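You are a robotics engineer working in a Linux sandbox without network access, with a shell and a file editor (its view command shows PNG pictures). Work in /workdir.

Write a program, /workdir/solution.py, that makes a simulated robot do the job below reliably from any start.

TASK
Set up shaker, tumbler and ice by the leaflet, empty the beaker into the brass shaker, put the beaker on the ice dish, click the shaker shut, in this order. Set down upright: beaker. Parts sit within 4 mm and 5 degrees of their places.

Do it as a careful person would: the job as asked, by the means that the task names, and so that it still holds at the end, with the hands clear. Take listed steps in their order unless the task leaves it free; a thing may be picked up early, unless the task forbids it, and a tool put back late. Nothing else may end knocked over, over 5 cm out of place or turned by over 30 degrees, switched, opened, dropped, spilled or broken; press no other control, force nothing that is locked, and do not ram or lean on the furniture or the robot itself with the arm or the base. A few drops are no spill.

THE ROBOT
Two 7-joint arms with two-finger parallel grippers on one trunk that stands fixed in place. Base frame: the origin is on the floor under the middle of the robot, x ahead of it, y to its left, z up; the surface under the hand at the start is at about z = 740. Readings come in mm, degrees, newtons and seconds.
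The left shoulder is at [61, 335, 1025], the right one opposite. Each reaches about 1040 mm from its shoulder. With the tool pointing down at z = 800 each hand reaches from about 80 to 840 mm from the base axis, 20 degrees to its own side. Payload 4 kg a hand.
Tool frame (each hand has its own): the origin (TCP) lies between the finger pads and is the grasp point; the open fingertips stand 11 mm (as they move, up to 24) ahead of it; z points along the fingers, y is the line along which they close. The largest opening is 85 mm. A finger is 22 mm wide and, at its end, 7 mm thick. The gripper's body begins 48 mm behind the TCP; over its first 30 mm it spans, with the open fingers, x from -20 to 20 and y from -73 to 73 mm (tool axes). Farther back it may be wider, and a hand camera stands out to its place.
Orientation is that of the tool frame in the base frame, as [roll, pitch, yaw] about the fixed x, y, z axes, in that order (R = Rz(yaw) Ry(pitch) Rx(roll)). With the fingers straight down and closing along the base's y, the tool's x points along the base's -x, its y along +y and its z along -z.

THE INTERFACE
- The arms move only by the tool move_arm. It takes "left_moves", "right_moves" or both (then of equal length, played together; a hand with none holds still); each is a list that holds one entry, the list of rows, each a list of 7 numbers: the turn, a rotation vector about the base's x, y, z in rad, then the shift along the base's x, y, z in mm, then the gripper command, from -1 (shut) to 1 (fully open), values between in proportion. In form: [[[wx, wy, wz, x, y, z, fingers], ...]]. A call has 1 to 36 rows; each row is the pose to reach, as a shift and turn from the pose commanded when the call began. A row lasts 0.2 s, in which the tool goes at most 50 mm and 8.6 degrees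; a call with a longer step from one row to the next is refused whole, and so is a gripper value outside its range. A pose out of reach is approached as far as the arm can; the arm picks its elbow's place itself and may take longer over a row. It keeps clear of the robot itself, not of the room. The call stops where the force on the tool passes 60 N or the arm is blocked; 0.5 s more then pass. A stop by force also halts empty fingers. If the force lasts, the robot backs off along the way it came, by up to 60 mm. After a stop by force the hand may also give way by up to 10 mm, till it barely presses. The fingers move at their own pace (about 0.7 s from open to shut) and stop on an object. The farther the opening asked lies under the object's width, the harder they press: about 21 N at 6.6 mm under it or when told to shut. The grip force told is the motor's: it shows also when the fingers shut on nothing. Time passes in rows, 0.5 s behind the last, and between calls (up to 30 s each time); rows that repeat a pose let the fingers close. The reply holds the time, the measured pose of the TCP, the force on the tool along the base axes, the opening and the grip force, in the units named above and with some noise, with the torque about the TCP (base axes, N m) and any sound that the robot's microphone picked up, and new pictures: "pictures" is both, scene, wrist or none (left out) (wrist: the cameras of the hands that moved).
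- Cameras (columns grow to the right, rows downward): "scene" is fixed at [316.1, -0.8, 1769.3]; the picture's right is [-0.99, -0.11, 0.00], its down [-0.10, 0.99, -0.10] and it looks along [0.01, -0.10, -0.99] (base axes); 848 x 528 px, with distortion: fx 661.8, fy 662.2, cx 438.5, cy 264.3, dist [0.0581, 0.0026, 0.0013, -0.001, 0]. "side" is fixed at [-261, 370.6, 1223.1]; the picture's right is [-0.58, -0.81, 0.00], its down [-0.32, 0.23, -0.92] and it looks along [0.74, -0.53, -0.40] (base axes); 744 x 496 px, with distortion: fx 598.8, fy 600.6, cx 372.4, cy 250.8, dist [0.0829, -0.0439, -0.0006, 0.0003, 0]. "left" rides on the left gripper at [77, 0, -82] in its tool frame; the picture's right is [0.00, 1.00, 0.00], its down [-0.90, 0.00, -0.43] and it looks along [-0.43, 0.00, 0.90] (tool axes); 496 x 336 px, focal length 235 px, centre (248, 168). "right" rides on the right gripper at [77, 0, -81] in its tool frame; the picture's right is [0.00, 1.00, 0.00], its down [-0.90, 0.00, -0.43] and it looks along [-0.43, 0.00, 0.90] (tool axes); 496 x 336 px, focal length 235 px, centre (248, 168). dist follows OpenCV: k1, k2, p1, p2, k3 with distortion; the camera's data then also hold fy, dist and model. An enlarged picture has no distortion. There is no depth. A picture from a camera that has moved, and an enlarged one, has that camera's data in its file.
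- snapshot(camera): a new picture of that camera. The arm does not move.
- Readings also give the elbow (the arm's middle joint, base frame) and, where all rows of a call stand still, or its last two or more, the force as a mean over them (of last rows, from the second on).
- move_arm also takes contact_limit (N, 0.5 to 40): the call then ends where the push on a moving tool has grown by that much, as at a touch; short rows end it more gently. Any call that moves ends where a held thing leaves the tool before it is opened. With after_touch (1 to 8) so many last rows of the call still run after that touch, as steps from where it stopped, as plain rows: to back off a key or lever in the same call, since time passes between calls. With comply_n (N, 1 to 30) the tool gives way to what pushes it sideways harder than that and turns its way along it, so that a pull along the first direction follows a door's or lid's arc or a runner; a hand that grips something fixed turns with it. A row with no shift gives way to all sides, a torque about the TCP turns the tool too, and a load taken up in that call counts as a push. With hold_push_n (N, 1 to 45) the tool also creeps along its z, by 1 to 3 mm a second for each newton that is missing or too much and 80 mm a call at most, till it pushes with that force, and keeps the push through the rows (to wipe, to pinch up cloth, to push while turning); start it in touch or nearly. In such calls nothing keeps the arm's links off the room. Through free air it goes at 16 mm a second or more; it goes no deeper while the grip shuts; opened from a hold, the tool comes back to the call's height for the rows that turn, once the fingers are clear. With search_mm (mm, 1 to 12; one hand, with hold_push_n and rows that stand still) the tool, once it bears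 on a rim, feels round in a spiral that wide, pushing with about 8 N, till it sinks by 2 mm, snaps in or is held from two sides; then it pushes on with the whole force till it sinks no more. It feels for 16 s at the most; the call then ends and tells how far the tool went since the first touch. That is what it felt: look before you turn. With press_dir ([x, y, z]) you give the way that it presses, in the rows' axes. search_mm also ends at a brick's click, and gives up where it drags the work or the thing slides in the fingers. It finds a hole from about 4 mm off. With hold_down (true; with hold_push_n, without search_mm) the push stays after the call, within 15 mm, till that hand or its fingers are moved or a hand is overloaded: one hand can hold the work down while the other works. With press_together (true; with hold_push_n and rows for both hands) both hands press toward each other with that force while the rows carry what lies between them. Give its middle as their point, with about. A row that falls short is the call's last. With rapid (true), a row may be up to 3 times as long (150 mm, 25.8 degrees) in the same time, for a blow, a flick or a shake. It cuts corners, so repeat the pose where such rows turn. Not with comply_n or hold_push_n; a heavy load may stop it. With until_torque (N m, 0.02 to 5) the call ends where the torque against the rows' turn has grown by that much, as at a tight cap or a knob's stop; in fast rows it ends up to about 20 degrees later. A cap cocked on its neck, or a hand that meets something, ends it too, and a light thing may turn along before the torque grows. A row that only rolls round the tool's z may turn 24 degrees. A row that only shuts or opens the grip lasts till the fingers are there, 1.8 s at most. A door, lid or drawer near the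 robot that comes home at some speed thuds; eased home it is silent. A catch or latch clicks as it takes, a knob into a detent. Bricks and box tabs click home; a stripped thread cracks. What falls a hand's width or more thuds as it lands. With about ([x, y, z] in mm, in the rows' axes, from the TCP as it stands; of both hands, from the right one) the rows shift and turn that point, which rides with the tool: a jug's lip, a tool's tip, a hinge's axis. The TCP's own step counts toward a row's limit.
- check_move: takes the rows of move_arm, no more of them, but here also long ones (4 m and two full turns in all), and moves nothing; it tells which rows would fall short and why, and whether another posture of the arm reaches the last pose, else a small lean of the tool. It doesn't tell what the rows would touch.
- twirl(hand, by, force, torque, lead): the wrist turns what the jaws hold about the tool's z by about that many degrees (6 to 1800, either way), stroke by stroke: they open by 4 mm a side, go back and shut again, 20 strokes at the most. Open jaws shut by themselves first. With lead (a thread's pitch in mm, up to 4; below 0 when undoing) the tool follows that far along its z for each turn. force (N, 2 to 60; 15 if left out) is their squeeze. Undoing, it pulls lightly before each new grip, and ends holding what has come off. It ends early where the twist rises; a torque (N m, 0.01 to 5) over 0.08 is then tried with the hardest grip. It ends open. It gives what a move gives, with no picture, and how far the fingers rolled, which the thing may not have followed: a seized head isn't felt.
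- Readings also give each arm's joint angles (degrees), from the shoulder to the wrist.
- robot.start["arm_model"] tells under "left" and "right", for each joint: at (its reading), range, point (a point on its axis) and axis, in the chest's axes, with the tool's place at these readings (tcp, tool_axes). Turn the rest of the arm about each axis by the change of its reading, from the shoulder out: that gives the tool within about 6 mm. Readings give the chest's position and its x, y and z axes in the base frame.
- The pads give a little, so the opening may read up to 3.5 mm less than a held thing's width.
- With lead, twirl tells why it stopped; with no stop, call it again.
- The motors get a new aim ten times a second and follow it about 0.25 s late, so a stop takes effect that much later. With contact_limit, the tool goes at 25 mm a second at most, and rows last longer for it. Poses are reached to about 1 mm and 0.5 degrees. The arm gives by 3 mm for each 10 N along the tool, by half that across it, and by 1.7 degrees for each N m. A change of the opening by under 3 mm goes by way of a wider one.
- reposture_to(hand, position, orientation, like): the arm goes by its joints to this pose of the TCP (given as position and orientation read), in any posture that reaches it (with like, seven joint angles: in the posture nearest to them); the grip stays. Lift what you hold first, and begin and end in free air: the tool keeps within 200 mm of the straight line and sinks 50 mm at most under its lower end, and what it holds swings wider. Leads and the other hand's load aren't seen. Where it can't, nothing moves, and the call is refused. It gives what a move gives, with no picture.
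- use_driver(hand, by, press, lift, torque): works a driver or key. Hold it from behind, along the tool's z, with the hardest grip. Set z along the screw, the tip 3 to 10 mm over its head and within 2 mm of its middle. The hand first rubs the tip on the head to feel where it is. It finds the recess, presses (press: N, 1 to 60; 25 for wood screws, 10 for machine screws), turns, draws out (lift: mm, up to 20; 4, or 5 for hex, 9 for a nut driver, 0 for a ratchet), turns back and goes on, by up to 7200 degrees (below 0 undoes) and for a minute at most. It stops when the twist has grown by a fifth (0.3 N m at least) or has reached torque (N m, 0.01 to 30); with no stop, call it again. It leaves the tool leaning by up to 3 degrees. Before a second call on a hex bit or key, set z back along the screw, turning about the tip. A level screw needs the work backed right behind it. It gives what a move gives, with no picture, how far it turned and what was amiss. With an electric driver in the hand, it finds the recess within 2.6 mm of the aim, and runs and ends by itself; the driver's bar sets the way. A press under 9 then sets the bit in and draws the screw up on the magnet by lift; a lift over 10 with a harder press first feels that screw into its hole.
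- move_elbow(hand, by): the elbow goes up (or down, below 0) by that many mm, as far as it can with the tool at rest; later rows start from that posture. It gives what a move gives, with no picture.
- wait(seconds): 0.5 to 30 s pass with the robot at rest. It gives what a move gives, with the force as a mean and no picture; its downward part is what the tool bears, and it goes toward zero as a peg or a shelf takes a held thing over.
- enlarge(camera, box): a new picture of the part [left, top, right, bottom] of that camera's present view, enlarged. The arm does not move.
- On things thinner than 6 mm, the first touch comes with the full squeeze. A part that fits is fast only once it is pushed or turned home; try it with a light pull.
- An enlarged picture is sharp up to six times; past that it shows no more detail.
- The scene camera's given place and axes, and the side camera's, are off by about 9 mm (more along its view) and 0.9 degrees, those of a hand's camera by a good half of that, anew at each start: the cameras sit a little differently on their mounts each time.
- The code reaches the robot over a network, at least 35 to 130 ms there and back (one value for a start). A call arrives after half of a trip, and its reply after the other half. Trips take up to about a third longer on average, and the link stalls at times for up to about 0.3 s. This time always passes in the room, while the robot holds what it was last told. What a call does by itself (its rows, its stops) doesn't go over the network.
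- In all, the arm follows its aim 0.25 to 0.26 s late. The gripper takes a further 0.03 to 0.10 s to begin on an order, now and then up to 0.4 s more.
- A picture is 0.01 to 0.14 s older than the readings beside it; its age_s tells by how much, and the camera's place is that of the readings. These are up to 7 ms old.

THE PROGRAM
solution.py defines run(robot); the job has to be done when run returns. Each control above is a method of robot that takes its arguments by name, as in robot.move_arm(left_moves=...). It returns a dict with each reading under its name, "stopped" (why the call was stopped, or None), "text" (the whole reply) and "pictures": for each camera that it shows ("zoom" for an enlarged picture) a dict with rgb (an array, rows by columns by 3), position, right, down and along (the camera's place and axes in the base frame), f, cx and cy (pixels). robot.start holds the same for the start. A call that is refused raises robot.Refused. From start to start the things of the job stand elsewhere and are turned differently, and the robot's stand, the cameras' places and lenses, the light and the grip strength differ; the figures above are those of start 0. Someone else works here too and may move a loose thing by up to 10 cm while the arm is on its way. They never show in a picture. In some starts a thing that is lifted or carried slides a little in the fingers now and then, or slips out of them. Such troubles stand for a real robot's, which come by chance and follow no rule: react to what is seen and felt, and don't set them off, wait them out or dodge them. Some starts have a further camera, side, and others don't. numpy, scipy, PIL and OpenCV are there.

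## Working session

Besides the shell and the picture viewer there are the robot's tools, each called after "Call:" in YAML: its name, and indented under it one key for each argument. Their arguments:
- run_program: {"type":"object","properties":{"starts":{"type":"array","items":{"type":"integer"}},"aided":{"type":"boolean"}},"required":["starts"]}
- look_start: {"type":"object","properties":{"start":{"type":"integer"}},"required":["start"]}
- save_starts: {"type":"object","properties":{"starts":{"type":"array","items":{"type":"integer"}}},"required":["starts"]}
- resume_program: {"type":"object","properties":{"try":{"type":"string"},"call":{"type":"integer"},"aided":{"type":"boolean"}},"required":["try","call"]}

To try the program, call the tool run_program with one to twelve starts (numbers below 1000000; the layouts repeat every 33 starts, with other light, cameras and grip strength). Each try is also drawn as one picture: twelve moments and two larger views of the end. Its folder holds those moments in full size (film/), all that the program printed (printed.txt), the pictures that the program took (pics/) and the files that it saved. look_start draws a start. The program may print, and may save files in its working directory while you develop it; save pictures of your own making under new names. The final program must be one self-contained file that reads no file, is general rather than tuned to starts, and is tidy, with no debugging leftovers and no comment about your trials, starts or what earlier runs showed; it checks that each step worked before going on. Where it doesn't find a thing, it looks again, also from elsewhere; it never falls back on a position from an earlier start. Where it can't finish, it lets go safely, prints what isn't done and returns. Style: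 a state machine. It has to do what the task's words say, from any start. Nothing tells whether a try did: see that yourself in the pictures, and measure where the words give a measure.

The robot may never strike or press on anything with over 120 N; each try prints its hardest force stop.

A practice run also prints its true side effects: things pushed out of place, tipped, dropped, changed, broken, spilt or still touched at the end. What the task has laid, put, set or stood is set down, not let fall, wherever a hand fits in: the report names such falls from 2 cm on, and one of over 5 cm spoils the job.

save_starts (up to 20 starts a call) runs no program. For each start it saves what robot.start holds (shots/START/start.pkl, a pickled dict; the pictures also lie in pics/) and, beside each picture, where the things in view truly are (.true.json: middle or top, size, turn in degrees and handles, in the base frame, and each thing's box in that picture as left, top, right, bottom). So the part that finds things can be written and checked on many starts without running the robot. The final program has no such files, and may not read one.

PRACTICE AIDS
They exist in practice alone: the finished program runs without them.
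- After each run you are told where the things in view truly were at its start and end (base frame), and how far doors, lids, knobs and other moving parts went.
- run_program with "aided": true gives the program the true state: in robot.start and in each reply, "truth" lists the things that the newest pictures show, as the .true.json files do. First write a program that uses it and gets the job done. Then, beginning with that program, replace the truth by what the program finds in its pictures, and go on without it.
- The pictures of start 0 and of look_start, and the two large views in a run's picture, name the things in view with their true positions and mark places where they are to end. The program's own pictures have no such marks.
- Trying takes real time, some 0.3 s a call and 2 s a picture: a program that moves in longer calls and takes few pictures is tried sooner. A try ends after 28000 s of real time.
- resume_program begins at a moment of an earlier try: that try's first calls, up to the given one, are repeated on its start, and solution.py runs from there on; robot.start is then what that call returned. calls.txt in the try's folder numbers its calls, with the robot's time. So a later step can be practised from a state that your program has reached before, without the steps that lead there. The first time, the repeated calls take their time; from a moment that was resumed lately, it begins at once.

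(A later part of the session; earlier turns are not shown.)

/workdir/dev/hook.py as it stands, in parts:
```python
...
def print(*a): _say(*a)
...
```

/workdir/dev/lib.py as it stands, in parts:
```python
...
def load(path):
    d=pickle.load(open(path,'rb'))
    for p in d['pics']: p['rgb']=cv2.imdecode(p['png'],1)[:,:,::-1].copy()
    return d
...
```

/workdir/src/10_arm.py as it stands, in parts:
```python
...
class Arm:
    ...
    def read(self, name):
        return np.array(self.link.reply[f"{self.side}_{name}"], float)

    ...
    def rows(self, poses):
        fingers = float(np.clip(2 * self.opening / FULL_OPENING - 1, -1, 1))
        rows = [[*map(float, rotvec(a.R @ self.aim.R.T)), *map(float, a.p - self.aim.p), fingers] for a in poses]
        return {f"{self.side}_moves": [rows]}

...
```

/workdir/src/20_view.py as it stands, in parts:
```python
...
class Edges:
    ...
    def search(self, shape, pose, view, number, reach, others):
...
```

Call:
run_program:
  starts: [41,49,50,55,59,96,36,62]
  aided: true

```text
start 41: the program ran to its end; ended at 853 s after 605 calls; force stops 0; side effects: none; picture: runs/018_start41/film.png
truly, at the start (base frame, mm): brass shaker middle [466.0, 160.0, 809.0], turned -90.0 degrees; low tumbler middle [478.0, -263.0, 786.0], turned -90.0 degrees; big ice cube middle [355.0, 270.0, 768.0], turned -3.0 degrees; big ice cube middle [355.0, 208.0, 768.0], turned 4.0 degrees; big ice cube middle [355.0, 146.0, 768.0], turned -1.0 degrees; beaker middle [426.0, 262.0, 806.0], turned -15.0 degrees; ice dish middle [343.0, 367.0, 744.0], turned 173.0 degrees; strainer insert middle [568.0, -113.0, 753.0], turned -87.0 degrees; domed shaker lid middle [291.0, -332.0, 775.0], turned -170.0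 degrees; shaker cap middle [390.0, -343.0, 762.0], turned 82.0 degrees; slate stand middle [418.0, -20.0, 760.0], turned -90.0 degrees; shaker board middle [418.0, -20.0, 745.0], turned -90.0 degrees; leaflet middle [768.0, -96.0, 873.0], turned -86.0 degrees
truly, at the end (base frame, mm): brass shaker middle [416.0, 28.0, 817.0], turned -103.0 degrees; low tumbler middle [417.0, -75.0, 794.0], turned -92.0 degrees; big ice cube middle [418.0, -74.0, 784.0], turned 90.0 degrees; big ice cube middle [411.0, 31.0, 817.0], turned 0.0 degrees; big ice cube middle [413.0, 30.0, 780.0], turned 0.0 degrees; beaker middle [342.0, 366.0, 800.0], turned -23.0 degrees; ice dish middle [343.0, 367.0, 744.0], turned 173.0 degrees; strainer insert middle [416.0, 28.0, 882.0], turned -86.0 degrees; domed shaker lid middle [416.0, 28.0, 896.0], turned -176.0 degrees; shaker cap middle [416.0, 28.0, 919.0], turned 157.0 degrees
Trouble: the arm fell short
Trouble: the tumbler catches on something above its place
Trouble: the cap slipped out of the fingers
The job is done. real 1157 mem 463

start 49: the program ran to its end; ended at 516 s after 367 calls; force stops 0; side effects: none; picture: runs/018_start49/film.png
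truly, at the start (base frame, mm): brass shaker middle [684.0, -87.0, 777.0], turned -98.0 degrees; low tumbler middle [656.0, -154.0, 781.0], turned 171.0 degrees; big ice cube middle [455.0, 170.0, 768.0], turned -3.0 degrees; big ice cube middle [455.0, 108.0, 768.0], turned 4.0 degrees; big ice cube middle [455.0, 46.0, 768.0], turned -1.0 degrees; beaker middle [607.0, 174.0, 806.0], turned -176.0 degrees; ice dish middle [522.0, 77.0, 754.0], turned -88.0 degrees; strainer insert middle [483.0, -493.0, 753.0], turned 28.0 degrees; domed shaker lid middle [389.0, -141.0, 776.0], turned -84.0 degrees; shaker cap middle [657.0, -350.0, 752.0], turned 23.0 degrees
truly, at the end (base frame, mm): brass shaker middle [518.0, -73.0, 817.0], turned -73.0 degrees; low tumbler middle [518.0, -173.0, 794.0], turned 160.0 degrees; big ice cube middle [519.0, -172.0, 784.0], turned 1.0 degrees; big ice cube middle [514.0, -74.0, 817.0], turned 1.0 degrees; big ice cube middle [513.0, -71.0, 780.0], turned 0.0 degrees; beaker middle [522.0, 82.0, 810.0], turned -175.0 degrees; ice dish middle [523.0, 82.0, 754.0], turned -88.0 degrees; strainer insert middle [518.0, -73.0, 882.0], turned 30.0 degrees; domed shaker lid middle [518.0, -73.0, 896.0], turned -96.0 degrees; shaker cap middle [518.0, -73.0, 919.0], turned 22.0 degrees
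Trouble: the tumbler is not where it was
The job is done. real 788 mem 356

start 50: the program ran to its end; ended at 581 s after 357 calls; force stops 0; side effects: none; picture: runs/018_start50/film.png
truly, at the start (base frame, mm): brass shaker middle [548.0, 72.0, 809.0], turned -78.0 degrees; low tumbler middle [589.0, -284.0, 783.0], turned 107.0 degrees; big ice cube middle [404.0, 172.0, 776.0], turned -3.0 degrees; big ice cube middle [408.0, 82.0, 768.0], turned 2.0 degrees; big ice cube middle [405.0, 45.0, 768.0], turned 0.0 degrees; beaker middle [568.0, 251.0, 796.0], turned -96.0 degrees; ice dish middle [425.0, 214.0, 754.0], turned -82.0 degrees; strainer insert middle [585.0, -169.0, 761.0], turned 82.0 degrees; domed shaker lid middle [515.0, -487.0, 774.0], turned -172.0 degrees; shaker cap middle [319.0, -419.0, 752.0], turned -5.0 degrees; slate stand middle [468.0, -120.0, 760.0], turned -90.0 degrees; shaker board middle [468.0, -120.0, 745.0], turned -90.0 degrees
truly, at the end (base frame, mm): brass shaker middle [468.0, -72.0, 817.0], turned -77.0 degrees; low tumbler middle [469.0, -175.0, 794.0], turned 105.0 degrees; big ice cube middle [469.0, -75.0, 780.0], turned 1.0 degrees; big ice cube middle [470.0, -174.0, 784.0], turned 0.0 degrees; big ice cube middle [468.0, -73.0, 817.0], turned 0.0 degrees; beaker middle [426.0, 186.0, 810.0], turned -103.0 degrees; ice dish middle [426.0, 188.0, 754.0], turned -81.0 degrees; strainer insert middle [468.0, -72.0, 882.0], turned 80.0 degrees; domed shaker lid middle [468.0, -72.0, 896.0], turned -165.0 degrees; shaker cap middle [468.0, -72.0, 919.0], turned -6.0 degrees
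The job is done. real 840 mem 356

start 55: the program ran to its end; ended at 556 s after 352 calls; force stops 0; side effects: none; picture: runs/018_start55/film.png
truly, at the start (base frame, mm): brass shaker middle [592.0, 204.0, 802.0], turned -139.0 degrees; low tumbler middle [540.0, -73.0, 783.0], turned -115.0 degrees; big ice cube middle [355.0, 320.0, 772.0], turned -3.0 degrees; big ice cube middle [355.0, 258.0, 772.0], turned 4.0 degrees; big ice cube middle [355.0, 196.0, 772.0], turned -1.0 degrees; beaker middle [470.0, 405.0, 796.0], turned 136.0 degrees; ice dish middle [355.0, 258.0, 754.0], turned -90.0 degrees; strainer insert middle [282.0, -168.0, 759.0], turned 122.0 degrees; domed shaker lid middle [356.0, -337.0, 774.0], turned -153.0 degrees; shaker cap middle [285.0, -53.0, 752.0], turned 41.0 degrees; slate stand middle [418.0, 30.0, 760.0], turned -90.0 degrees; shaker board middle [418.0, 30.0, 745.0], turned -90.0 degrees
truly, at the end (base frame, mm): brass shaker middle [418.0, 78.0, 817.0], turned 74.0 degrees; low tumbler middle [419.0, -24.0, 794.0], turned -161.0 degrees; big ice cube middle [419.0, 77.0, 780.0], turned 0.0 degrees; big ice cube middle [418.0, 76.0, 817.0], turned 0.0 degrees; big ice cube middle [419.0, -26.0, 784.0], turned -90.0 degrees; beaker middle [354.0, 258.0, 810.0], turned 123.0 degrees; ice dish middle [355.0, 258.0, 754.0], turned -90.0 degrees; strainer insert middle [418.0, 78.0, 882.0], turned 119.0 degrees; domed shaker lid middle [418.0, 78.0, 896.0], turned -146.0 degrees; shaker cap middle [418.0, 78.0, 919.0], turned -20.0 degrees
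The job is done. real 799 mem 355

start 59: the program ran to its end; ended at 591 s after 379 calls; force stops 0; side effects: none; picture: runs/018_start59/film.png
truly, at the start (base frame, mm): brass shaker middle [518.0, 187.0, 799.0], turned 82.0 degrees; low tumbler middle [493.0, -10.0, 782.0], turned -94.0 degrees; big ice cube middle [304.0, 320.0, 776.0], turned -3.0 degrees; big ice cube middle [304.0, 258.0, 776.0], turned 5.0 degrees; big ice cube middle [344.0, 222.0, 772.0], turned 10.0 degrees; beaker middle [459.0, 327.0, 806.0], turned 151.0 degrees; ice dish middle [332.0, 271.0, 754.0], turned -89.0 degrees; strainer insert middle [412.0, -309.0, 761.0], turned -112.0 degrees; domed shaker lid middle [230.0, -120.0, 775.0], turned -178.0 degrees; shaker cap middle [504.0, -134.0, 752.0], turned 12.0 degrees; slate stand middle [368.0, 30.0, 760.0], turned -90.0 degrees; shaker board middle [368.0, 30.0, 745.0], turned -90.0 degrees; leaflet middle [721.0, 40.0, 873.0], turned -81.0 degrees
truly, at the end (base frame, mm): brass shaker middle [369.0, 78.0, 817.0], turned 82.0 degrees; low tumbler middle [369.0, -24.0, 794.0], turned -115.0 degrees; big ice cube middle [369.0, 72.0, 780.0], turned -1.0 degrees; big ice cube middle [369.0, -26.0, 784.0], turned 0.0 degrees; big ice cube middle [367.0, 79.0, 817.0], turned -3.0 degrees; beaker middle [333.0, 272.0, 810.0], turned 154.0 degrees; ice dish middle [332.0, 271.0, 754.0], turned -89.0 degrees; strainer insert middle [369.0, 79.0, 882.0], turned -97.0 degrees; domed shaker lid middle [369.0, 78.0, 896.0], turned 165.0 degrees; shaker cap middle [369.0, 78.0, 919.0], turned 11.0 degrees
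The job is done. real 828 mem 463

start 96: the program ran to its end; ended at 509 s after 326 calls; force stops 0; side effects: none; picture: runs/018_start96/film.png
truly, at the start (base frame, mm): brass shaker middle [799.0, 102.0, 796.0], turned 87.0 degrees; low tumbler middle [748.0, -45.0, 781.0], turned 164.0 degrees; big ice cube middle [555.0, 270.0, 772.0], turned -3.0 degrees; big ice cube middle [555.0, 208.0, 772.0], turned 4.0 degrees; big ice cube middle [555.0, 146.0, 772.0], turned -1.0 degrees; beaker middle [716.0, 275.0, 806.0], turned 79.0 degrees; ice dish middle [555.0, 208.0, 754.0], turned -90.0 degrees; strainer insert middle [760.0, -289.0, 754.0], turned 161.0 degrees; domed shaker lid middle [480.0, -304.0, 775.0], turned -103.0 degrees; shaker cap middle [645.0, -392.0, 752.0], turned -87.0 degrees; slate stand middle [618.0, -20.0, 760.0], turned -90.0 degrees; shaker board middle [618.0, -20.0, 745.0], turned -90.0 degrees
truly, at the end (base frame, mm): brass shaker middle [619.0, 28.0, 817.0], turned 92.0 degrees; low tumbler middle [617.0, -75.0, 794.0], turned -152.0 degrees; big ice cube middle [619.0, 21.0, 780.0], turned 0.0 degrees; big ice cube middle [617.0, 27.0, 817.0], turned 0.0 degrees; big ice cube middle [617.0, -76.0, 784.0], turned 2.0 degrees; beaker middle [556.0, 207.0, 810.0], turned 64.0 degrees; ice dish middle [555.0, 208.0, 754.0], turned -90.0 degrees; strainer insert middle [619.0, 28.0, 882.0], turned -173.0 degrees; domed shaker lid middle [619.0, 28.0, 896.0], turned -98.0 degrees; shaker cap middle [619.0, 28.0, 919.0], turned -87.0 degrees
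The job is done. real 730 mem 355

start 36: the program ran to its end; ended at 575 s after 380 calls; force stops 0; side effects: none; picture: runs/018_start36/film.png
truly, at the start (base frame, mm): brass shaker middle [645.0, 126.0, 777.0], turned -90.0 degrees; low tumbler middle [594.0, -229.0, 782.0], turned 24.0 degrees; big ice cube middle [405.0, 220.0, 772.0], turned -3.0 degrees; big ice cube middle [405.0, 158.0, 772.0], turned 4.0 degrees; big ice cube middle [405.0, 96.0, 772.0], turned -1.0 degrees; beaker middle [496.0, 235.0, 806.0], turned -109.0 degrees; ice dish middle [405.0, 158.0, 754.0], turned -90.0 degrees; strainer insert middle [522.0, -392.0, 763.0], turned 104.0 degrees; domed shaker lid middle [326.0, -160.0, 774.0], turned 54.0 degrees; shaker cap middle [350.0, -333.0, 758.0], turned -36.0 degrees; slate stand middle [468.0, -70.0, 760.0], turned -90.0 degrees; shaker board middle [468.0, -70.0, 745.0], turned -90.0 degrees
truly, at the end (base frame, mm): brass shaker middle [469.0, -20.0, 817.0], turned 89.0 degrees; low tumbler middle [469.0, -125.0, 794.0], turned 17.0 degrees; big ice cube middle [469.0, -125.0, 784.0], turned 86.0 degrees; big ice cube middle [469.0, -27.0, 817.0], turned 0.0 degrees; big ice cube middle [469.0, -20.0, 780.0], turned -1.0 degrees; beaker middle [403.0, 158.0, 810.0], turned -124.0 degrees; ice dish middle [405.0, 158.0, 754.0], turned -90.0 degrees; strainer insert middle [469.0, -21.0, 882.0], turned 104.0 degrees; domed shaker lid middle [469.0, -20.0, 896.0], turned 53.0 degrees; shaker cap middle [469.0, -20.0, 919.0], turned -70.0 degrees
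The job is done. real 847 mem 462

start 62: the program ran to its end; ended at 509 s after 330 calls; force stops 0; side effects: none; picture: runs/018_start62/film.png
truly, at the start (base frame, mm): brass shaker middle [612.0, 2.0, 777.0], turned 116.0 degrees; low tumbler middle [516.0, -258.0, 786.0], turned 176.0 degrees; big ice cube middle [356.0, 124.0, 768.0], turned 2.0 degrees; big ice cube middle [358.0, 84.0, 768.0], turned -8.0 degrees; big ice cube middle [363.0, 25.0, 772.0], turned -31.0 degrees; beaker middle [512.0, 153.0, 806.0], turned 148.0 degrees; ice dish middle [342.0, 18.0, 754.0], turned -5.0 degrees; strainer insert middle [453.0, -515.0, 760.0], turned -106.0 degrees; domed shaker lid middle [280.0, -324.0, 775.0], turned 82.0 degrees; shaker cap middle [297.0, -225.0, 758.0], turned -147.0 degrees; slate stand middle [418.0, -170.0, 760.0], turned -90.0 degrees; shaker board middle [418.0, -170.0, 745.0], turned -90.0 degrees
truly, at the end (base frame, mm): brass shaker middle [417.0, -124.0, 817.0], turned 52.0 degrees; low tumbler middle [419.0, -224.0, 794.0], turned 131.0 degrees; big ice cube middle [418.0, -131.0, 817.0], turned 0.0 degrees; big ice cube middle [419.0, -223.0, 784.0], turned -1.0 degrees; big ice cube middle [417.0, -121.0, 780.0], turned 0.0 degrees; beaker middle [342.0, 16.0, 810.0], turned 130.0 degrees; ice dish middle [342.0, 18.0, 754.0], turned -5.0 degrees; strainer insert middle [418.0, -124.0, 882.0], turned -57.0 degrees; domed shaker lid middle [417.0, -124.0, 896.0], turned 82.0 degrees; shaker cap middle [417.0, -124.0, 919.0], turned 157.0 degrees
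The job is done. real 772 mem 355
```

```bash
cd /workdir && cat > dev/sum.py <<'EOF'
import sys,re,glob
for d in sorted(glob.glob(f'/workdir/runs/{sys.argv[1]}_start*')):
    try: L=open(d+'/log.txt').read().splitlines()
    except: print(d,'no log'); continue
    out=[];cur=None;miss=0
    for l in L:
        m=re.search(r'choose (\w+)( \d)? (l|r)',l)
        if m: cur=m.group(1)[:3]+'-'+m.group(3)
        m=re.search(r'miss (\d+)',l)
        if m: miss=max(miss,int(m.group(1)))
        if l.startswith('Done'):
            if miss: out.append(f'{cur}:{miss}')
            miss=0
    hov=[float(x) for l in L for x in re.findall(r'hover (\d\.\d+)',l)]; held=[float(x) for l in L for x in re.findall(r'held (\d\.\d+)',l)]; ck=[float(x) for l in L for x in re.findall(r'check (\d\.\d+)',l)]
    print(d.split('/')[-1],'miss',out,'repost',sum('reposture ' in l for l in L),'refused',sum('REFUSED' in l for l in L),'chk',sum('check:' in l for l in L),'min hover',min(hov or [0]),'held',min(held or [0]),'check',min(ck or [0]),'stock',sum('stock' in l for l in L))
EOF
python3 dev/sum.py 018; grep -n -B6 -A7 "Trouble" runs/018_start41/log.txt | cut -c1-200 | grep -v " held "
```

```text
018_start36 miss [] repost 9 refused 0 chk 2 min hover 0.51 held 0.56 check 0.54 stock 2
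018_start41 miss ['sha-r:10', 'tum-r:13'] repost 10 refused 0 chk 2 min hover 0.37 held 0.44 check 0.53 stock 5
018_start49 miss ['tum-r:2'] repost 4 refused 0 chk 2 min hover 0.24 held 0.57 check 0.54 stock 2
018_start50 miss ['tum-r:2'] repost 8 refused 0 chk 1 min hover 0.5 held 0.5 check 0.51 stock 1
018_start55 miss ['sha-l:2'] repost 11 refused 0 chk 1 min hover 0.49 held 0.56 check 0.54 stock 1
018_start59 miss [] repost 9 refused 0 chk 1 min hover 0.51 held 0.61 check 0.49 stock 2
018_start62 miss ['tum-r:2'] repost 5 refused 0 chk 2 min hover 0.47 held 0.56 check 0.55 stock 1
018_start96 miss [] repost 6 refused 0 chk 2 min hover 0.53 held 0.57 check 0.54 stock 1
12-[181s #149] ice [(0.49, 'err[-2.   0.2  0.5] t0/0 y1'), (0.48, 'err[-1.6  0.2  0.5] t0/0 y1'), (0.44, 'err[-0.8  0.   0.5] t0/0 y0')]
13-[190s #151] choose shaker right grip [ 4.3 -4.3 79.5] head 135 lean 60
14-  #154 hover 0.37 moved [-0.4  1.3  0. ] err[-1.5  1.5 -0.3] t0/0
15-  #157 hover 0.51 moved [-0.7  1.4  0. ] err[-1.8  1.6 -0.3] t0/0
17-  #165 down [ 0.7  2.6 31. ] head 136 miss 0 [-1.   4.9 13.3]
18:Trouble: the arm fell short
19-   reposture right
22-  #175 down [ 0.1 -0.4 31.6] head 135 miss 1 [ 0.5  0.5 -2.1]
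24-  #179 down [-0.9  0.2 32.4] head 135 miss 2 [ 0.1  0.7 -2.1]
--
73-  #324 down [ 3.1  1.2 20.5] head -60 miss 10 [ 0.1  0.5 -2.1]
75-  #329 down [-1.3 -2.  22.7] head -60 miss 11 [ 0.  -0.5 -1.5]
77-  #334 down [ 0.6  2.4 20.5] head -60 miss 12 [-1.1  0.  -1.7]
78-  #337 down [ 0.1 -2.4  9.8] head -60 miss 13 [-0.5  0.1 -0.4]
79:Trouble: the tumbler catches on something above its place
81-  #344 down [-0.5 -0.7 -1.9] head -60 miss 0 [ 0.8 -0.4  0.3]
82-[452s #364] stock stand 1.00 [417. -20. 760.] t0 | leaflet 0.46 [ 711. -100.  806.] t0 | dish 0.78 [342. 366. 745.] t0 | beaker 0.53 [424. 262. 806.] t0 | lid 0.61 [ 290. -331.  775.] t8 | strainer
83-[452s #364] choose tumbler right grip [ 0.  0. 47.] head -60 lean 0
84-  #367 hover 0.69 moved [0.2 0.5 0. ] err[-0.6  2.  -0.3] t0/0
--
143-   #542  ['heard: snap'] [419.5  27.2 932.6] [-1.6 -5.1 18.2] 39.9
144-[776s #551]  check 0.59 off [ 0.7 -0.4  0. ] err[-0.2  1.  -0.2] t0/0 free 0.64 err[-0.3  1.   1. ] t0/0
145-Done: the lid clicked on
146-[776s #551] choose cap right grip [ 0.  0. 32.] head 30 lean 0
147-  #554 hover 0.71 moved [-0.2 -0.4  0. ] err[-0.6  0.8 -0.1] t0/0
149:Trouble: the cap slipped out of the fingers
150-[805s #579] stock stand 1.00 [417. -20. 760.] t0 | leaflet 0.46 [ 711. -100.  806.] t0 | cap 0.64 [ 391. -359.  760.] t20
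151-[805s #579] choose cap right grip [ 0.  0. 32.] head -89 lean 20
152-  #582 hover 0.77 moved [0.5 0.3 0. ] err[0.2 1.6 0.6] t20/20
154-     base 0.60 [-0.9  0.4  0. ] err[-1.1  1.4 -0.2] t0/0
155-  #593 down [-0.6 -0.3  1.2] head -30 miss 0 [1.4 0.9 1.6]
156-   #594 stopped in row 12 (right hand): TOUCH's line, as far along as  ['heard: snap'] [414.6  28.3 939. ] [ 1.2 -0.4  1.9] 46.4
```

```bash
cd /workdir && sed -n 1,100p runs/018_start41/log.txt | cut -c1-190; sed -n 146,150p runs/018_start41/log.txt | cut -c1-200
```

```text
   check: left hand would fall short: row 8, 9, 10 (row 8: joint 6, 7 at its end (1 is at the shoulder); short by 20.0 mm and 142.0 degrees; another posture of 
   reposture left
   check: right hand would fall short: row 7, 8, 9, 10 (row 7: joint 6, 7 at its end (1 is at the shoulder); short by 8.0 mm and 86.0 degrees; another posture o
   reposture right
   reposture right
calib right [-1.1 -2.8  5.1] [ 0.1 -0.  -0.7] [417.1 -18.9 750. ] 90.1
   reposture left
calib left [ 0.3 -0.1  2.3] [-0.5 -0.1 -0.2] [416.5 -20.  750. ] 90.03
[96s #86] stock stand 1.00 [417. -20. 760.] t0 | leaflet 0.46 [ 711. -100.  806.] t0 | dish 0.78 [342. 366. 745.] t0 | shaker 0.55 [465. 160. 809.] t0 | beaker 0.53 [424. 262. 806.] t0 | lid
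[146s #136] stock stand 1.00 [417. -20. 760.] t0 | leaflet 0.46 [ 711. -100.  806.] t0 | dish 0.78 [342. 366. 745.] t0 | shaker 0.55 [465. 160. 809.] t0 | beaker 0.53 [424. 262. 806.] t0 | l
   reposture left
[181s #149] ice [(0.49, 'err[-2.   0.2  0.5] t0/0 y1'), (0.48, 'err[-1.6  0.2  0.5] t0/0 y1'), (0.44, 'err[-0.8  0.   0.5] t0/0 y0')]
[190s #151] choose shaker right grip [ 4.3 -4.3 79.5] head 135 lean 60
  #154 hover 0.37 moved [-0.4  1.3  0. ] err[-1.5  1.5 -0.3] t0/0
  #157 hover 0.51 moved [-0.7  1.4  0. ] err[-1.8  1.6 -0.3] t0/0
  #164 held 1.00 w81.0 prior err[-9.7  7.5 22.8] t0/3 fit err[-9.7  7.5 22.8] t0/3
  #165 down [ 0.7  2.6 31. ] head 136 miss 0 [-1.   4.9 13.3]
Trouble: the arm fell short
   reposture right
  #171 held 1.00 w79.9 prior err[-8.1  7.5 19.1] t1/3 fit err[-8.1  7.5 19.1] t1/3
  #175 held 1.00 w79.9 prior err[-7.7  7.3 19.3] t0/3 fit err[-7.7  7.3 19.3] t0/3
  #175 down [ 0.1 -0.4 31.6] head 135 miss 1 [ 0.5  0.5 -2.1]
  #179 held 1.00 w79.9 prior err[-7.7  6.7 19. ] t0/2 fit err[-7.7  6.7 19. ] t0/2
  #179 down [-0.9  0.2 32.4] head 135 miss 2 [ 0.1  0.7 -2.1]
  #183 held 1.00 w79.9 prior err[-7.4  6.4 19. ] t0/1 fit err[-7.4  6.4 19. ] t0/1
  #183 down [ 0.4 -1.1 32.3] head 135 miss 3 [ 0.8 -0.7 -1.9]
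  #187 held 1.00 w79.9 prior err[-5.8  5.8 18.9] t0/1 fit err[-5.8  5.8 18.9] t0/1
  #187 down [-2.1 -0.8 31.3] head 135 miss 4 [ 0.3  0.3 -3.1]
  #191 held 1.00 w79.9 prior err[-5.9  5.3 19.3] t0/0 fit err[-5.9  5.3 19.3] t0/0
  #191 down [ 2.   1.7 31.6] head 135 miss 5 [-0.4  0.6 -2.6]
  #195 held 1.00 w79.9 prior err[-5.7  5.7 18.7] t0/1 fit err[-5.7  5.7 18.7] t0/1
  #195 down [ 0.9 -1.  32.1] head 134 miss 6 [-0.5 -0.8 -1.8]
  #199 held 1.00 w79.9 prior err[-6.1  5.6 19.1] t0/0 fit err[-6.1  5.6 19.1] t0/0
  #199 down [-1.3  2.  31.4] head 135 miss 7 [ 0.2  0.1 -1.7]
  #203 held 1.00 w79.9 prior err[-5.5  6.5 18.5] t0/0 fit err[-5.5  6.5 18.5] t0/0
  #203 down [-0.7  0.1 30.9] head 135 miss 8 [-0.1  0.  -2.3]
  #207 held 1.00 w79.9 prior err[-6.5  5.3 18. ] t0/0 fit err[-6.5  5.3 18. ] t0/0
  #207 down [ 2.2 -2.2 30.4] head 135 miss 9 [ 0.2  0.8 -2.2]
  #211 held 0.44 w79.9 prior err[-6.2  6.3 18.4] t0/0 fit err[-1.7  2.2  1.8] t4/0
  #211 down [ 4.  -6.2 15.3] head 135 miss 10 [-0.1 -0.4 -2.3]
  #214 down [2.7 2.7 4.5] head 135 miss 10 [0.7 0.1 0.1]
[281s #236] stock stand 1.00 [417. -20. 760.] t0 | leaflet 0.46 [ 711. -100.  806.] t0 | dish 0.78 [342. 366. 745.] t0 | beaker 0.53 [424. 262. 806.] t0 | lid 0.61 [ 290. -331.  775.] t8 | s
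[290s #238] choose shaker right grip [ 3.  -5.3 79.5] head 120 lean 60
  #241 hover 0.49 moved [-0.  2.  0.] err[-0.8  1.5 -0.3] t0/0
  #244 hover 0.51 moved [-0.3  2.3  0. ] err[-1.1  1.9 -0.3] t0/0
  #251 held 0.52 w77.8 prior err[-0.2  0.1  4. ] t0/0 fit err[-0.9  1.1  1.4] t0/0
  #254 down [-1.1  0.8  1.6] head 120 miss 0 [-0.2  0.6 -0.3]
   reposture right
[334s #264]  check 0.56 off [-0.7  0.3  0. ] err[-0.2  1.3 -0.5] t0/0 free 0.66 err[-0.5  1.   0.6] t0/0
Done: the shaker in the large well
[334s #264] choose tumbler right grip [ 0.  0. 47.] head -60 lean 0
  #267 hover 0.68 moved [0.6 0.4 0. ] err[-0.4  1.3 -0.2] t0/0
  #274 held 0.63 w64.0 prior err[ 0.5  0.9 -1.3] t0/0 fit err[-1.7  4.  -1.7] t1/0
  #279 held 0.69 w64.0 prior err[-2.1  3.3 -1.7] t0/0 fit err[-3.1  4.5 -1.9] t1/0
  #279 down [-2.4  0.3 20.4] head -60 miss 1 [ 1.3  1.  -2. ]
  #284 held 0.68 w64.0 prior err[-3.6  4.6 -2.5] t0/2 fit err[-3.5  4.8 -2.9] t0/2
  #284 down [ 1.  -1.1 21.6] head -60 miss 2 [ 0.1  0.1 -2.6]
  #289 held 0.66 w64.0 prior err[-3.1  5.1 -3.2] t0/2 fit err[-3.2  4.9 -3. ] t0/2
  #289 down [ 0.3  0.8 22.4] head -60 miss 3 [ 0.6  0.  -1.6]
  #294 held 0.68 w64.0 prior err[-3.9  4.7 -2.9] t0/3 fit err[-3.8  4.6 -2.5] t1/3
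  #294 down [ 1.6 -0.3 22. ] head -60 miss 4 [ 0.5  0.1 -1.6]
  #299 held 0.66 w64.0 prior err[-2.9  4.6 -2. ] t0/2 fit err[-3.1  4.5 -2.2] t1/2
  #299 down [-1.7  0.6 21.3] head -60 miss 5 [ 0.5 -0.2 -1. ]
  #304 held 0.65 w64.0 prior err[-3.5  4.7 -2.4] t0/2 fit err[-3.5  4.5 -3. ] t0/2
  #304 down [ 0.9  2.5 20.5] head -60 miss 6 [-0.5 -0.3 -1.5]
  #309 held 0.63 w64.0 prior err[-3.3  3.9 -3.1] t0/2 fit err[-3.3  3.9 -3. ] t0/2
  #309 down [-0.8 -2.  21.5] head -60 miss 7 [ 0.1  0.5 -1.7]
  #314 held 0.67 w64.0 prior err[-2.7  4.  -2.8] t0/1 fit err[-2.9  4.2 -2.6] t1/1
  #314 down [ 2.5 -1.  21.8] head -60 miss 8 [-0.1 -0.5 -1.2]
  #319 held 0.65 w64.0 prior err[-3.8  4.4 -2.2] t0/2 fit err[-3.5  4.2 -2. ] t0/2
  #319 down [-3.1  1.2 21.5] head -60 miss 9 [-0.1  0.7 -1.4]
  #324 held 0.66 w64.0 prior err[-3.   4.  -2.6] t0/1 fit err[-3.3  4.3 -2.9] t0/1
  #324 down [ 3.1  1.2 20.5] head -60 miss 10 [ 0.1  0.5 -2.1]
  #329 held 0.65 w64.0 prior err[-3.   4.5 -3. ] t0/2 fit err[-2.8  4.1 -2.8] t0/2
  #329 down [-1.3 -2.  22.7] head -60 miss 11 [ 0.  -0.5 -1.5]
  #334 held 0.64 w64.0 prior err[-2.9  4.5 -2. ] t0/1 fit err[-2.9  4.4 -2. ] t0/1
  #334 down [ 0.6  2.4 20.5] head -60 miss 12 [-1.1  0.  -1.7]
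  #337 down [ 0.1 -2.4  9.8] head -60 miss 13 [-0.5  0.1 -0.4]
Trouble: the tumbler catches on something above its place
  #341 held 0.55 w64.0 prior err[-2.9  3.9 -1.9] t0/2 fit err[-3.3  4.6 -2.4] t0/2
  #344 down [-0.5 -0.7 -1.9] head -60 miss 0 [ 0.8 -0.4  0.3]
[452s #364] stock stand 1.00 [417. -20. 760.] t0 | leaflet 0.46 [ 711. -100.  806.] t0 | dish 0.78 [342. 366. 745.] t0 | beaker 0.53 [424. 262. 806.] t0 | lid 0.61 [ 290. -331.  775.] t8 | s
[452s #364] choose tumbler right grip [ 0.  0. 47.] head -60 lean 0
  #367 hover 0.69 moved [0.2 0.5 0. ] err[-0.6  2.  -0.3] t0/0
  #374 held 0.67 w63.8 prior err[-2.   2.4  0.4] t0/0 fit err[-2.3  2.7  0.6] t2/0
  #379 held 0.68 w63.8 prior err[-1.5  3.2  0.4] t0/2 fit err[-1.4  3.2  1. ] t0/2
  #379 down [ 0.1 -1.9 24.5] head -60 miss 1 [-0.5  0.  -0.8]
  #384 held 0.67 w63.8 prior err[-1.3  3.5  1. ] t0/2 fit err[-1.   3.1  1.3] t0/2
  #384 down [ 2.4 -1.  24.8] head -60 miss 2 [ 0.1 -0.3 -1.5]
  #387 down [-0.6  2.2  2.8] head -60 miss 2 [0.2 0.  0. ]
[500s #395]  check 0.73 off [ 0.4  0.  -0. ] err[-1.1  1.1 -0.5] t0/0 free 0.77 err[-1.6  1.4 -0.9] t1/0
Done: the tumbler in the small well
[500s #395] choose cube 3 right grip [ 0.  0. 47.] head 89 lean 0
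  #398 hover 0.66 moved [0.2 0.3 0. ] err[-0.6  0.3  0.5] t0/0 y0
  #405 held 0.73 w36.7 prior err[-0.4 -3.1  2.3] t0/0 y0 fit err[-0.6 -0.2 -0.8] t0/0 y0
     base 0.47 [ 0. -1.  0.] err[-0.1  0.3 -0.5] t0/0
  #410 down [-1.  -0.9  0.6] head 90 miss 0 [ 1.  -0.5 -1.1]
[528s #415]  check 0.69 off [-2.6 -0.3  0. ] err[-0.7  1.  -0.2] t0/0 y0 free 0.69 err[-1.2  1.9  5.8] t4/0 y-0
Done: the first cube in the shaker
[534s #417] choose cube 2 left grip [ 0.  0. 47.] head -85 lean 0
[776s #551] choose cap right grip [ 0.  0. 32.] head 30 lean 0
  #554 hover 0.71 moved [-0.2 -0.4  0. ] err[-0.6  0.8 -0.1] t0/0
   #560 stopped in row 1 (right hand): the held thing left the tool; the commanded pose is now the [] [ 390.  -345.5  808.8] [-0.2 -0.2  1. ] 0.2
Trouble: the cap slipped out of the fingers
[805s #579] stock stand 1.00 [417. -20. 760.] t0 | leaflet 0.46 [ 711. -100.  806.] t0 | cap 0.64 [ 391. -359.  760.] t20
```

```bash
cd /workdir && cat > dev/calls.py <<'EOF'
import pickle,sys,numpy as np
np.set_printoptions(precision=1,suppress=True,linewidth=200)
L=pickle.load(open(f'/workdir/runs/{sys.argv[1]}/log.pkl','rb'))['log']
for i in range(int(sys.argv[2]),int(sys.argv[3])+1):
    n,k,r=L[i-1]
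    if n!='move_arm': print(i,n); continue
    s='left' if 'left_moves' in k else 'right'; rows=k[s+'_moves'][0]
    print(i,s[0],len(rows),np.array(rows[-1][3:]),{a:b for a,b in k.items() if 'moves' not in a},'->',np.array(r[s+'_position']),np.array(r[s+'_wrist_force']),r.get(s+'_mean force',''),r[s+'_grip_width'],np.array(r[s+'_joint angles']).round().astype(int),(r['stopped'] or '')[:60])
EOF
python3 dev/calls.py 018_start41 272 286; python3 dev/calls.py 018_start41 376 387; grep -h -A8 "choose tumbler" runs/018_start{49,50,62}/log.txt | grep down; grep -A8 "choose shaker" runs/018_start55/log.txt | grep down
```

```text
272 check_move
273 r 10 [-61.9 188.4  18.   -1. ] {} -> [417.5 -73.1 838.9] [ 1.3  0.1 -1. ]  64.0 [ 40  33   6 104  -4  43 -92] 
274 enlarge
275 r 3 [ 1.1 -3.9 -8.7 -1. ] {} -> [418.7 -77.2 829.8] [-0.9 -0.9 -1.7]  64.0 [ 40  33   6 106  -4  41 -91] 
276 r 3 [-0.1  0.2 -8.6 -1. ] {'contact_limit': 2.5} -> [418.2 -77.6 821.5] [-0.2  0.2 -1.6]  64.0 [ 40  34   6 106  -4  40 -92] 
277 r 21 [  0.4   0.6 -24.3  -1. ] {'contact_limit': 2.5} -> [417.4 -76.1 813.8] [-0.6  0.1 -1.4]  64.0 [ 40  35   6 106  -4  39 -92] stopped in row 9 (right hand): the force on the tool changed
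278 r 3 [ 0.  0. 12. -1.] {} -> [416.9 -77.6 826. ] [ 1.3  1.  -2. ]  64.0 [ 40  34   6 106  -4  41 -92] 
279 enlarge
280 r 2 [ 3.2 -1.6  4.6 -1. ] {} -> [419.5 -78.  830.7] [-1.2  0.2 -0.5]  64.0 [ 42  33   8 106  -3  41 -93] 
281 r 4 [ 0.6 -1.2 -9.1 -1. ] {'contact_limit': 2.5} -> [421.  -80.1 822.2] [-0.1  0.1 -1.4]  64.0 [ 41  34   7 106  -3  40 -92] 
282 r 21 [ -0.9   0.9 -24.6  -1. ] {'contact_limit': 2.5} -> [420.1 -79.5 815.5] [-0.6 -0.1 -2.1]  64.0 [ 41  35   7 107  -3  39 -92] stopped in row 7 (right hand): the force on the tool changed
283 r 3 [ 0.  0. 12. -1.] {} -> [420.2 -79.2 827.5] [ 0.1  0.1 -2.6]  64.0 [ 42  34   8 106  -3  41 -93] 
284 enlarge
285 r 2 [-1.7  2.4  3.4 -1. ] {} -> [418.9 -76.9 831.1] [ 0.1 -0.6 -0.9]  64.0 [ 42  33   8 106  -3  41 -93] 
286 r 4 [-0.4  0.1 -9.2 -1. ] {'contact_limit': 2.5} -> [418.  -77.3 822.2] [ 0.  -0.8 -1.7]  64.0 [ 42  34   8 106  -3  39 -93] 
376 r 4 [  0.8  -0.7 -10.8  -1. ] {'contact_limit': 2.5} -> [417.6 -74.4 820.5] [ 1.4  0.5 -2.3]  63.8 [ 66  41  44 106 -35  48 -64] 
377 r 20 [ -1.    0.4 -23.9  -1. ] {'contact_limit': 2.5} -> [416.7 -74.  816.5] [-0.3  0.1 -2. ]  63.8 [ 65  41  44 107 -35  47 -64] stopped in row 6 (right hand): the force on the tool changed
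378 r 3 [ 0.  0. 12. -1.] {} -> [416.6 -75.7 828.5] [-0.5  0.  -0.8]  63.8 [ 66  40  45 106 -34  49 -64] 
379 enlarge
380 r 2 [ 0.7  0.6  0.5 -1. ] {} -> [417.6 -75.  828.9] [ 0.1  0.9 -1.1]  63.8 [ 66  40  45 106 -34  49 -65] 
381 r 3 [-0.3 -0.1 -8.9 -1. ] {'contact_limit': 2.5} -> [417.4 -73.9 820.1] [-0.8 -0.4 -0.6]  63.8 [ 66  40  44 107 -35  47 -64] 
382 r 21 [ -0.1  -1.2 -24.1  -1. ] {'contact_limit': 2.5} -> [416.5 -75.  816.6] [0.2 0.4 0.2]  63.8 [ 65  41  44 107 -35  46 -64] stopped in row 4 (right hand): the force on the tool changed
383 r 3 [ 0.  0. 12. -1.] {} -> [418.7 -74.4 828.5] [ 0.1 -0.3 -1.5]  63.8 [ 66  40  44 106 -34  48 -65] 
384 enlarge
385 r 2 [-3.2  2.3  0.2 -1. ] {} -> [414.2 -72.2 829.1] [ 0.4 -1.  -2.7]  63.8 [ 67  40  45 106 -34  49 -66] 
386 r 4 [ 1.3  0.1 -9.4 -1. ] {'contact_limit': 2.5} -> [415.8 -71.1 820.1] [-0.3  0.2 -1.3]  63.8 [ 66  41  44 106 -34  48 -65] 
387 r 21 [ -0.3  -1.  -24.4  -1. ] {'contact_limit': 2.5} -> [415.7 -71.2 806.5] [0.2 0.  0. ]  63.8 [ 65  42  42 107 -36  45 -64] stopped in row 14 (right hand): the force on the tool change
  #129 down [-0.1  1.3 20.8] head 45 miss 1 [-0.9 -1.  -0.9]
  #134 down [ 1.   0.6 21.4] head 45 miss 2 [-0.9  0.2 -1.4]
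  #137 down [-0.4 -1.2 -0.6] head 45 miss 2 [ 0.6 -0.8 -0.4]
  #133 down [-0.6  0.2 20.8] head -60 miss 1 [ 0.2 -1.  -2.1]
  #138 down [ 2.3 -3.8 24.7] head -60 miss 2 [ 0.2 -0.7 -1.1]
  #141 down [-1.5  1.3  0.7] head -60 miss 2 [ 0.  -0.2 -0.3]
  #134 down [ 0.5 -0.4 22.2] head -60 miss 1 [ 0.3  0.9 -1.5]
  #139 down [ 0.9 -1.5 23.3] head -60 miss 2 [ 0.4 -1.4 -2.2]
  #142 down [-1.1  1.3  0. ] head -60 miss 2 [-0.3 -0.1  0.8]
  #114 down [-1.3  1.3 20.9] head 240 miss 1 [ 0.  -0.3 -2. ]
  #119 down [ 0.1 -2.2 21.2] head 240 miss 2 [ 0.1 -0.7 -2.5]
```

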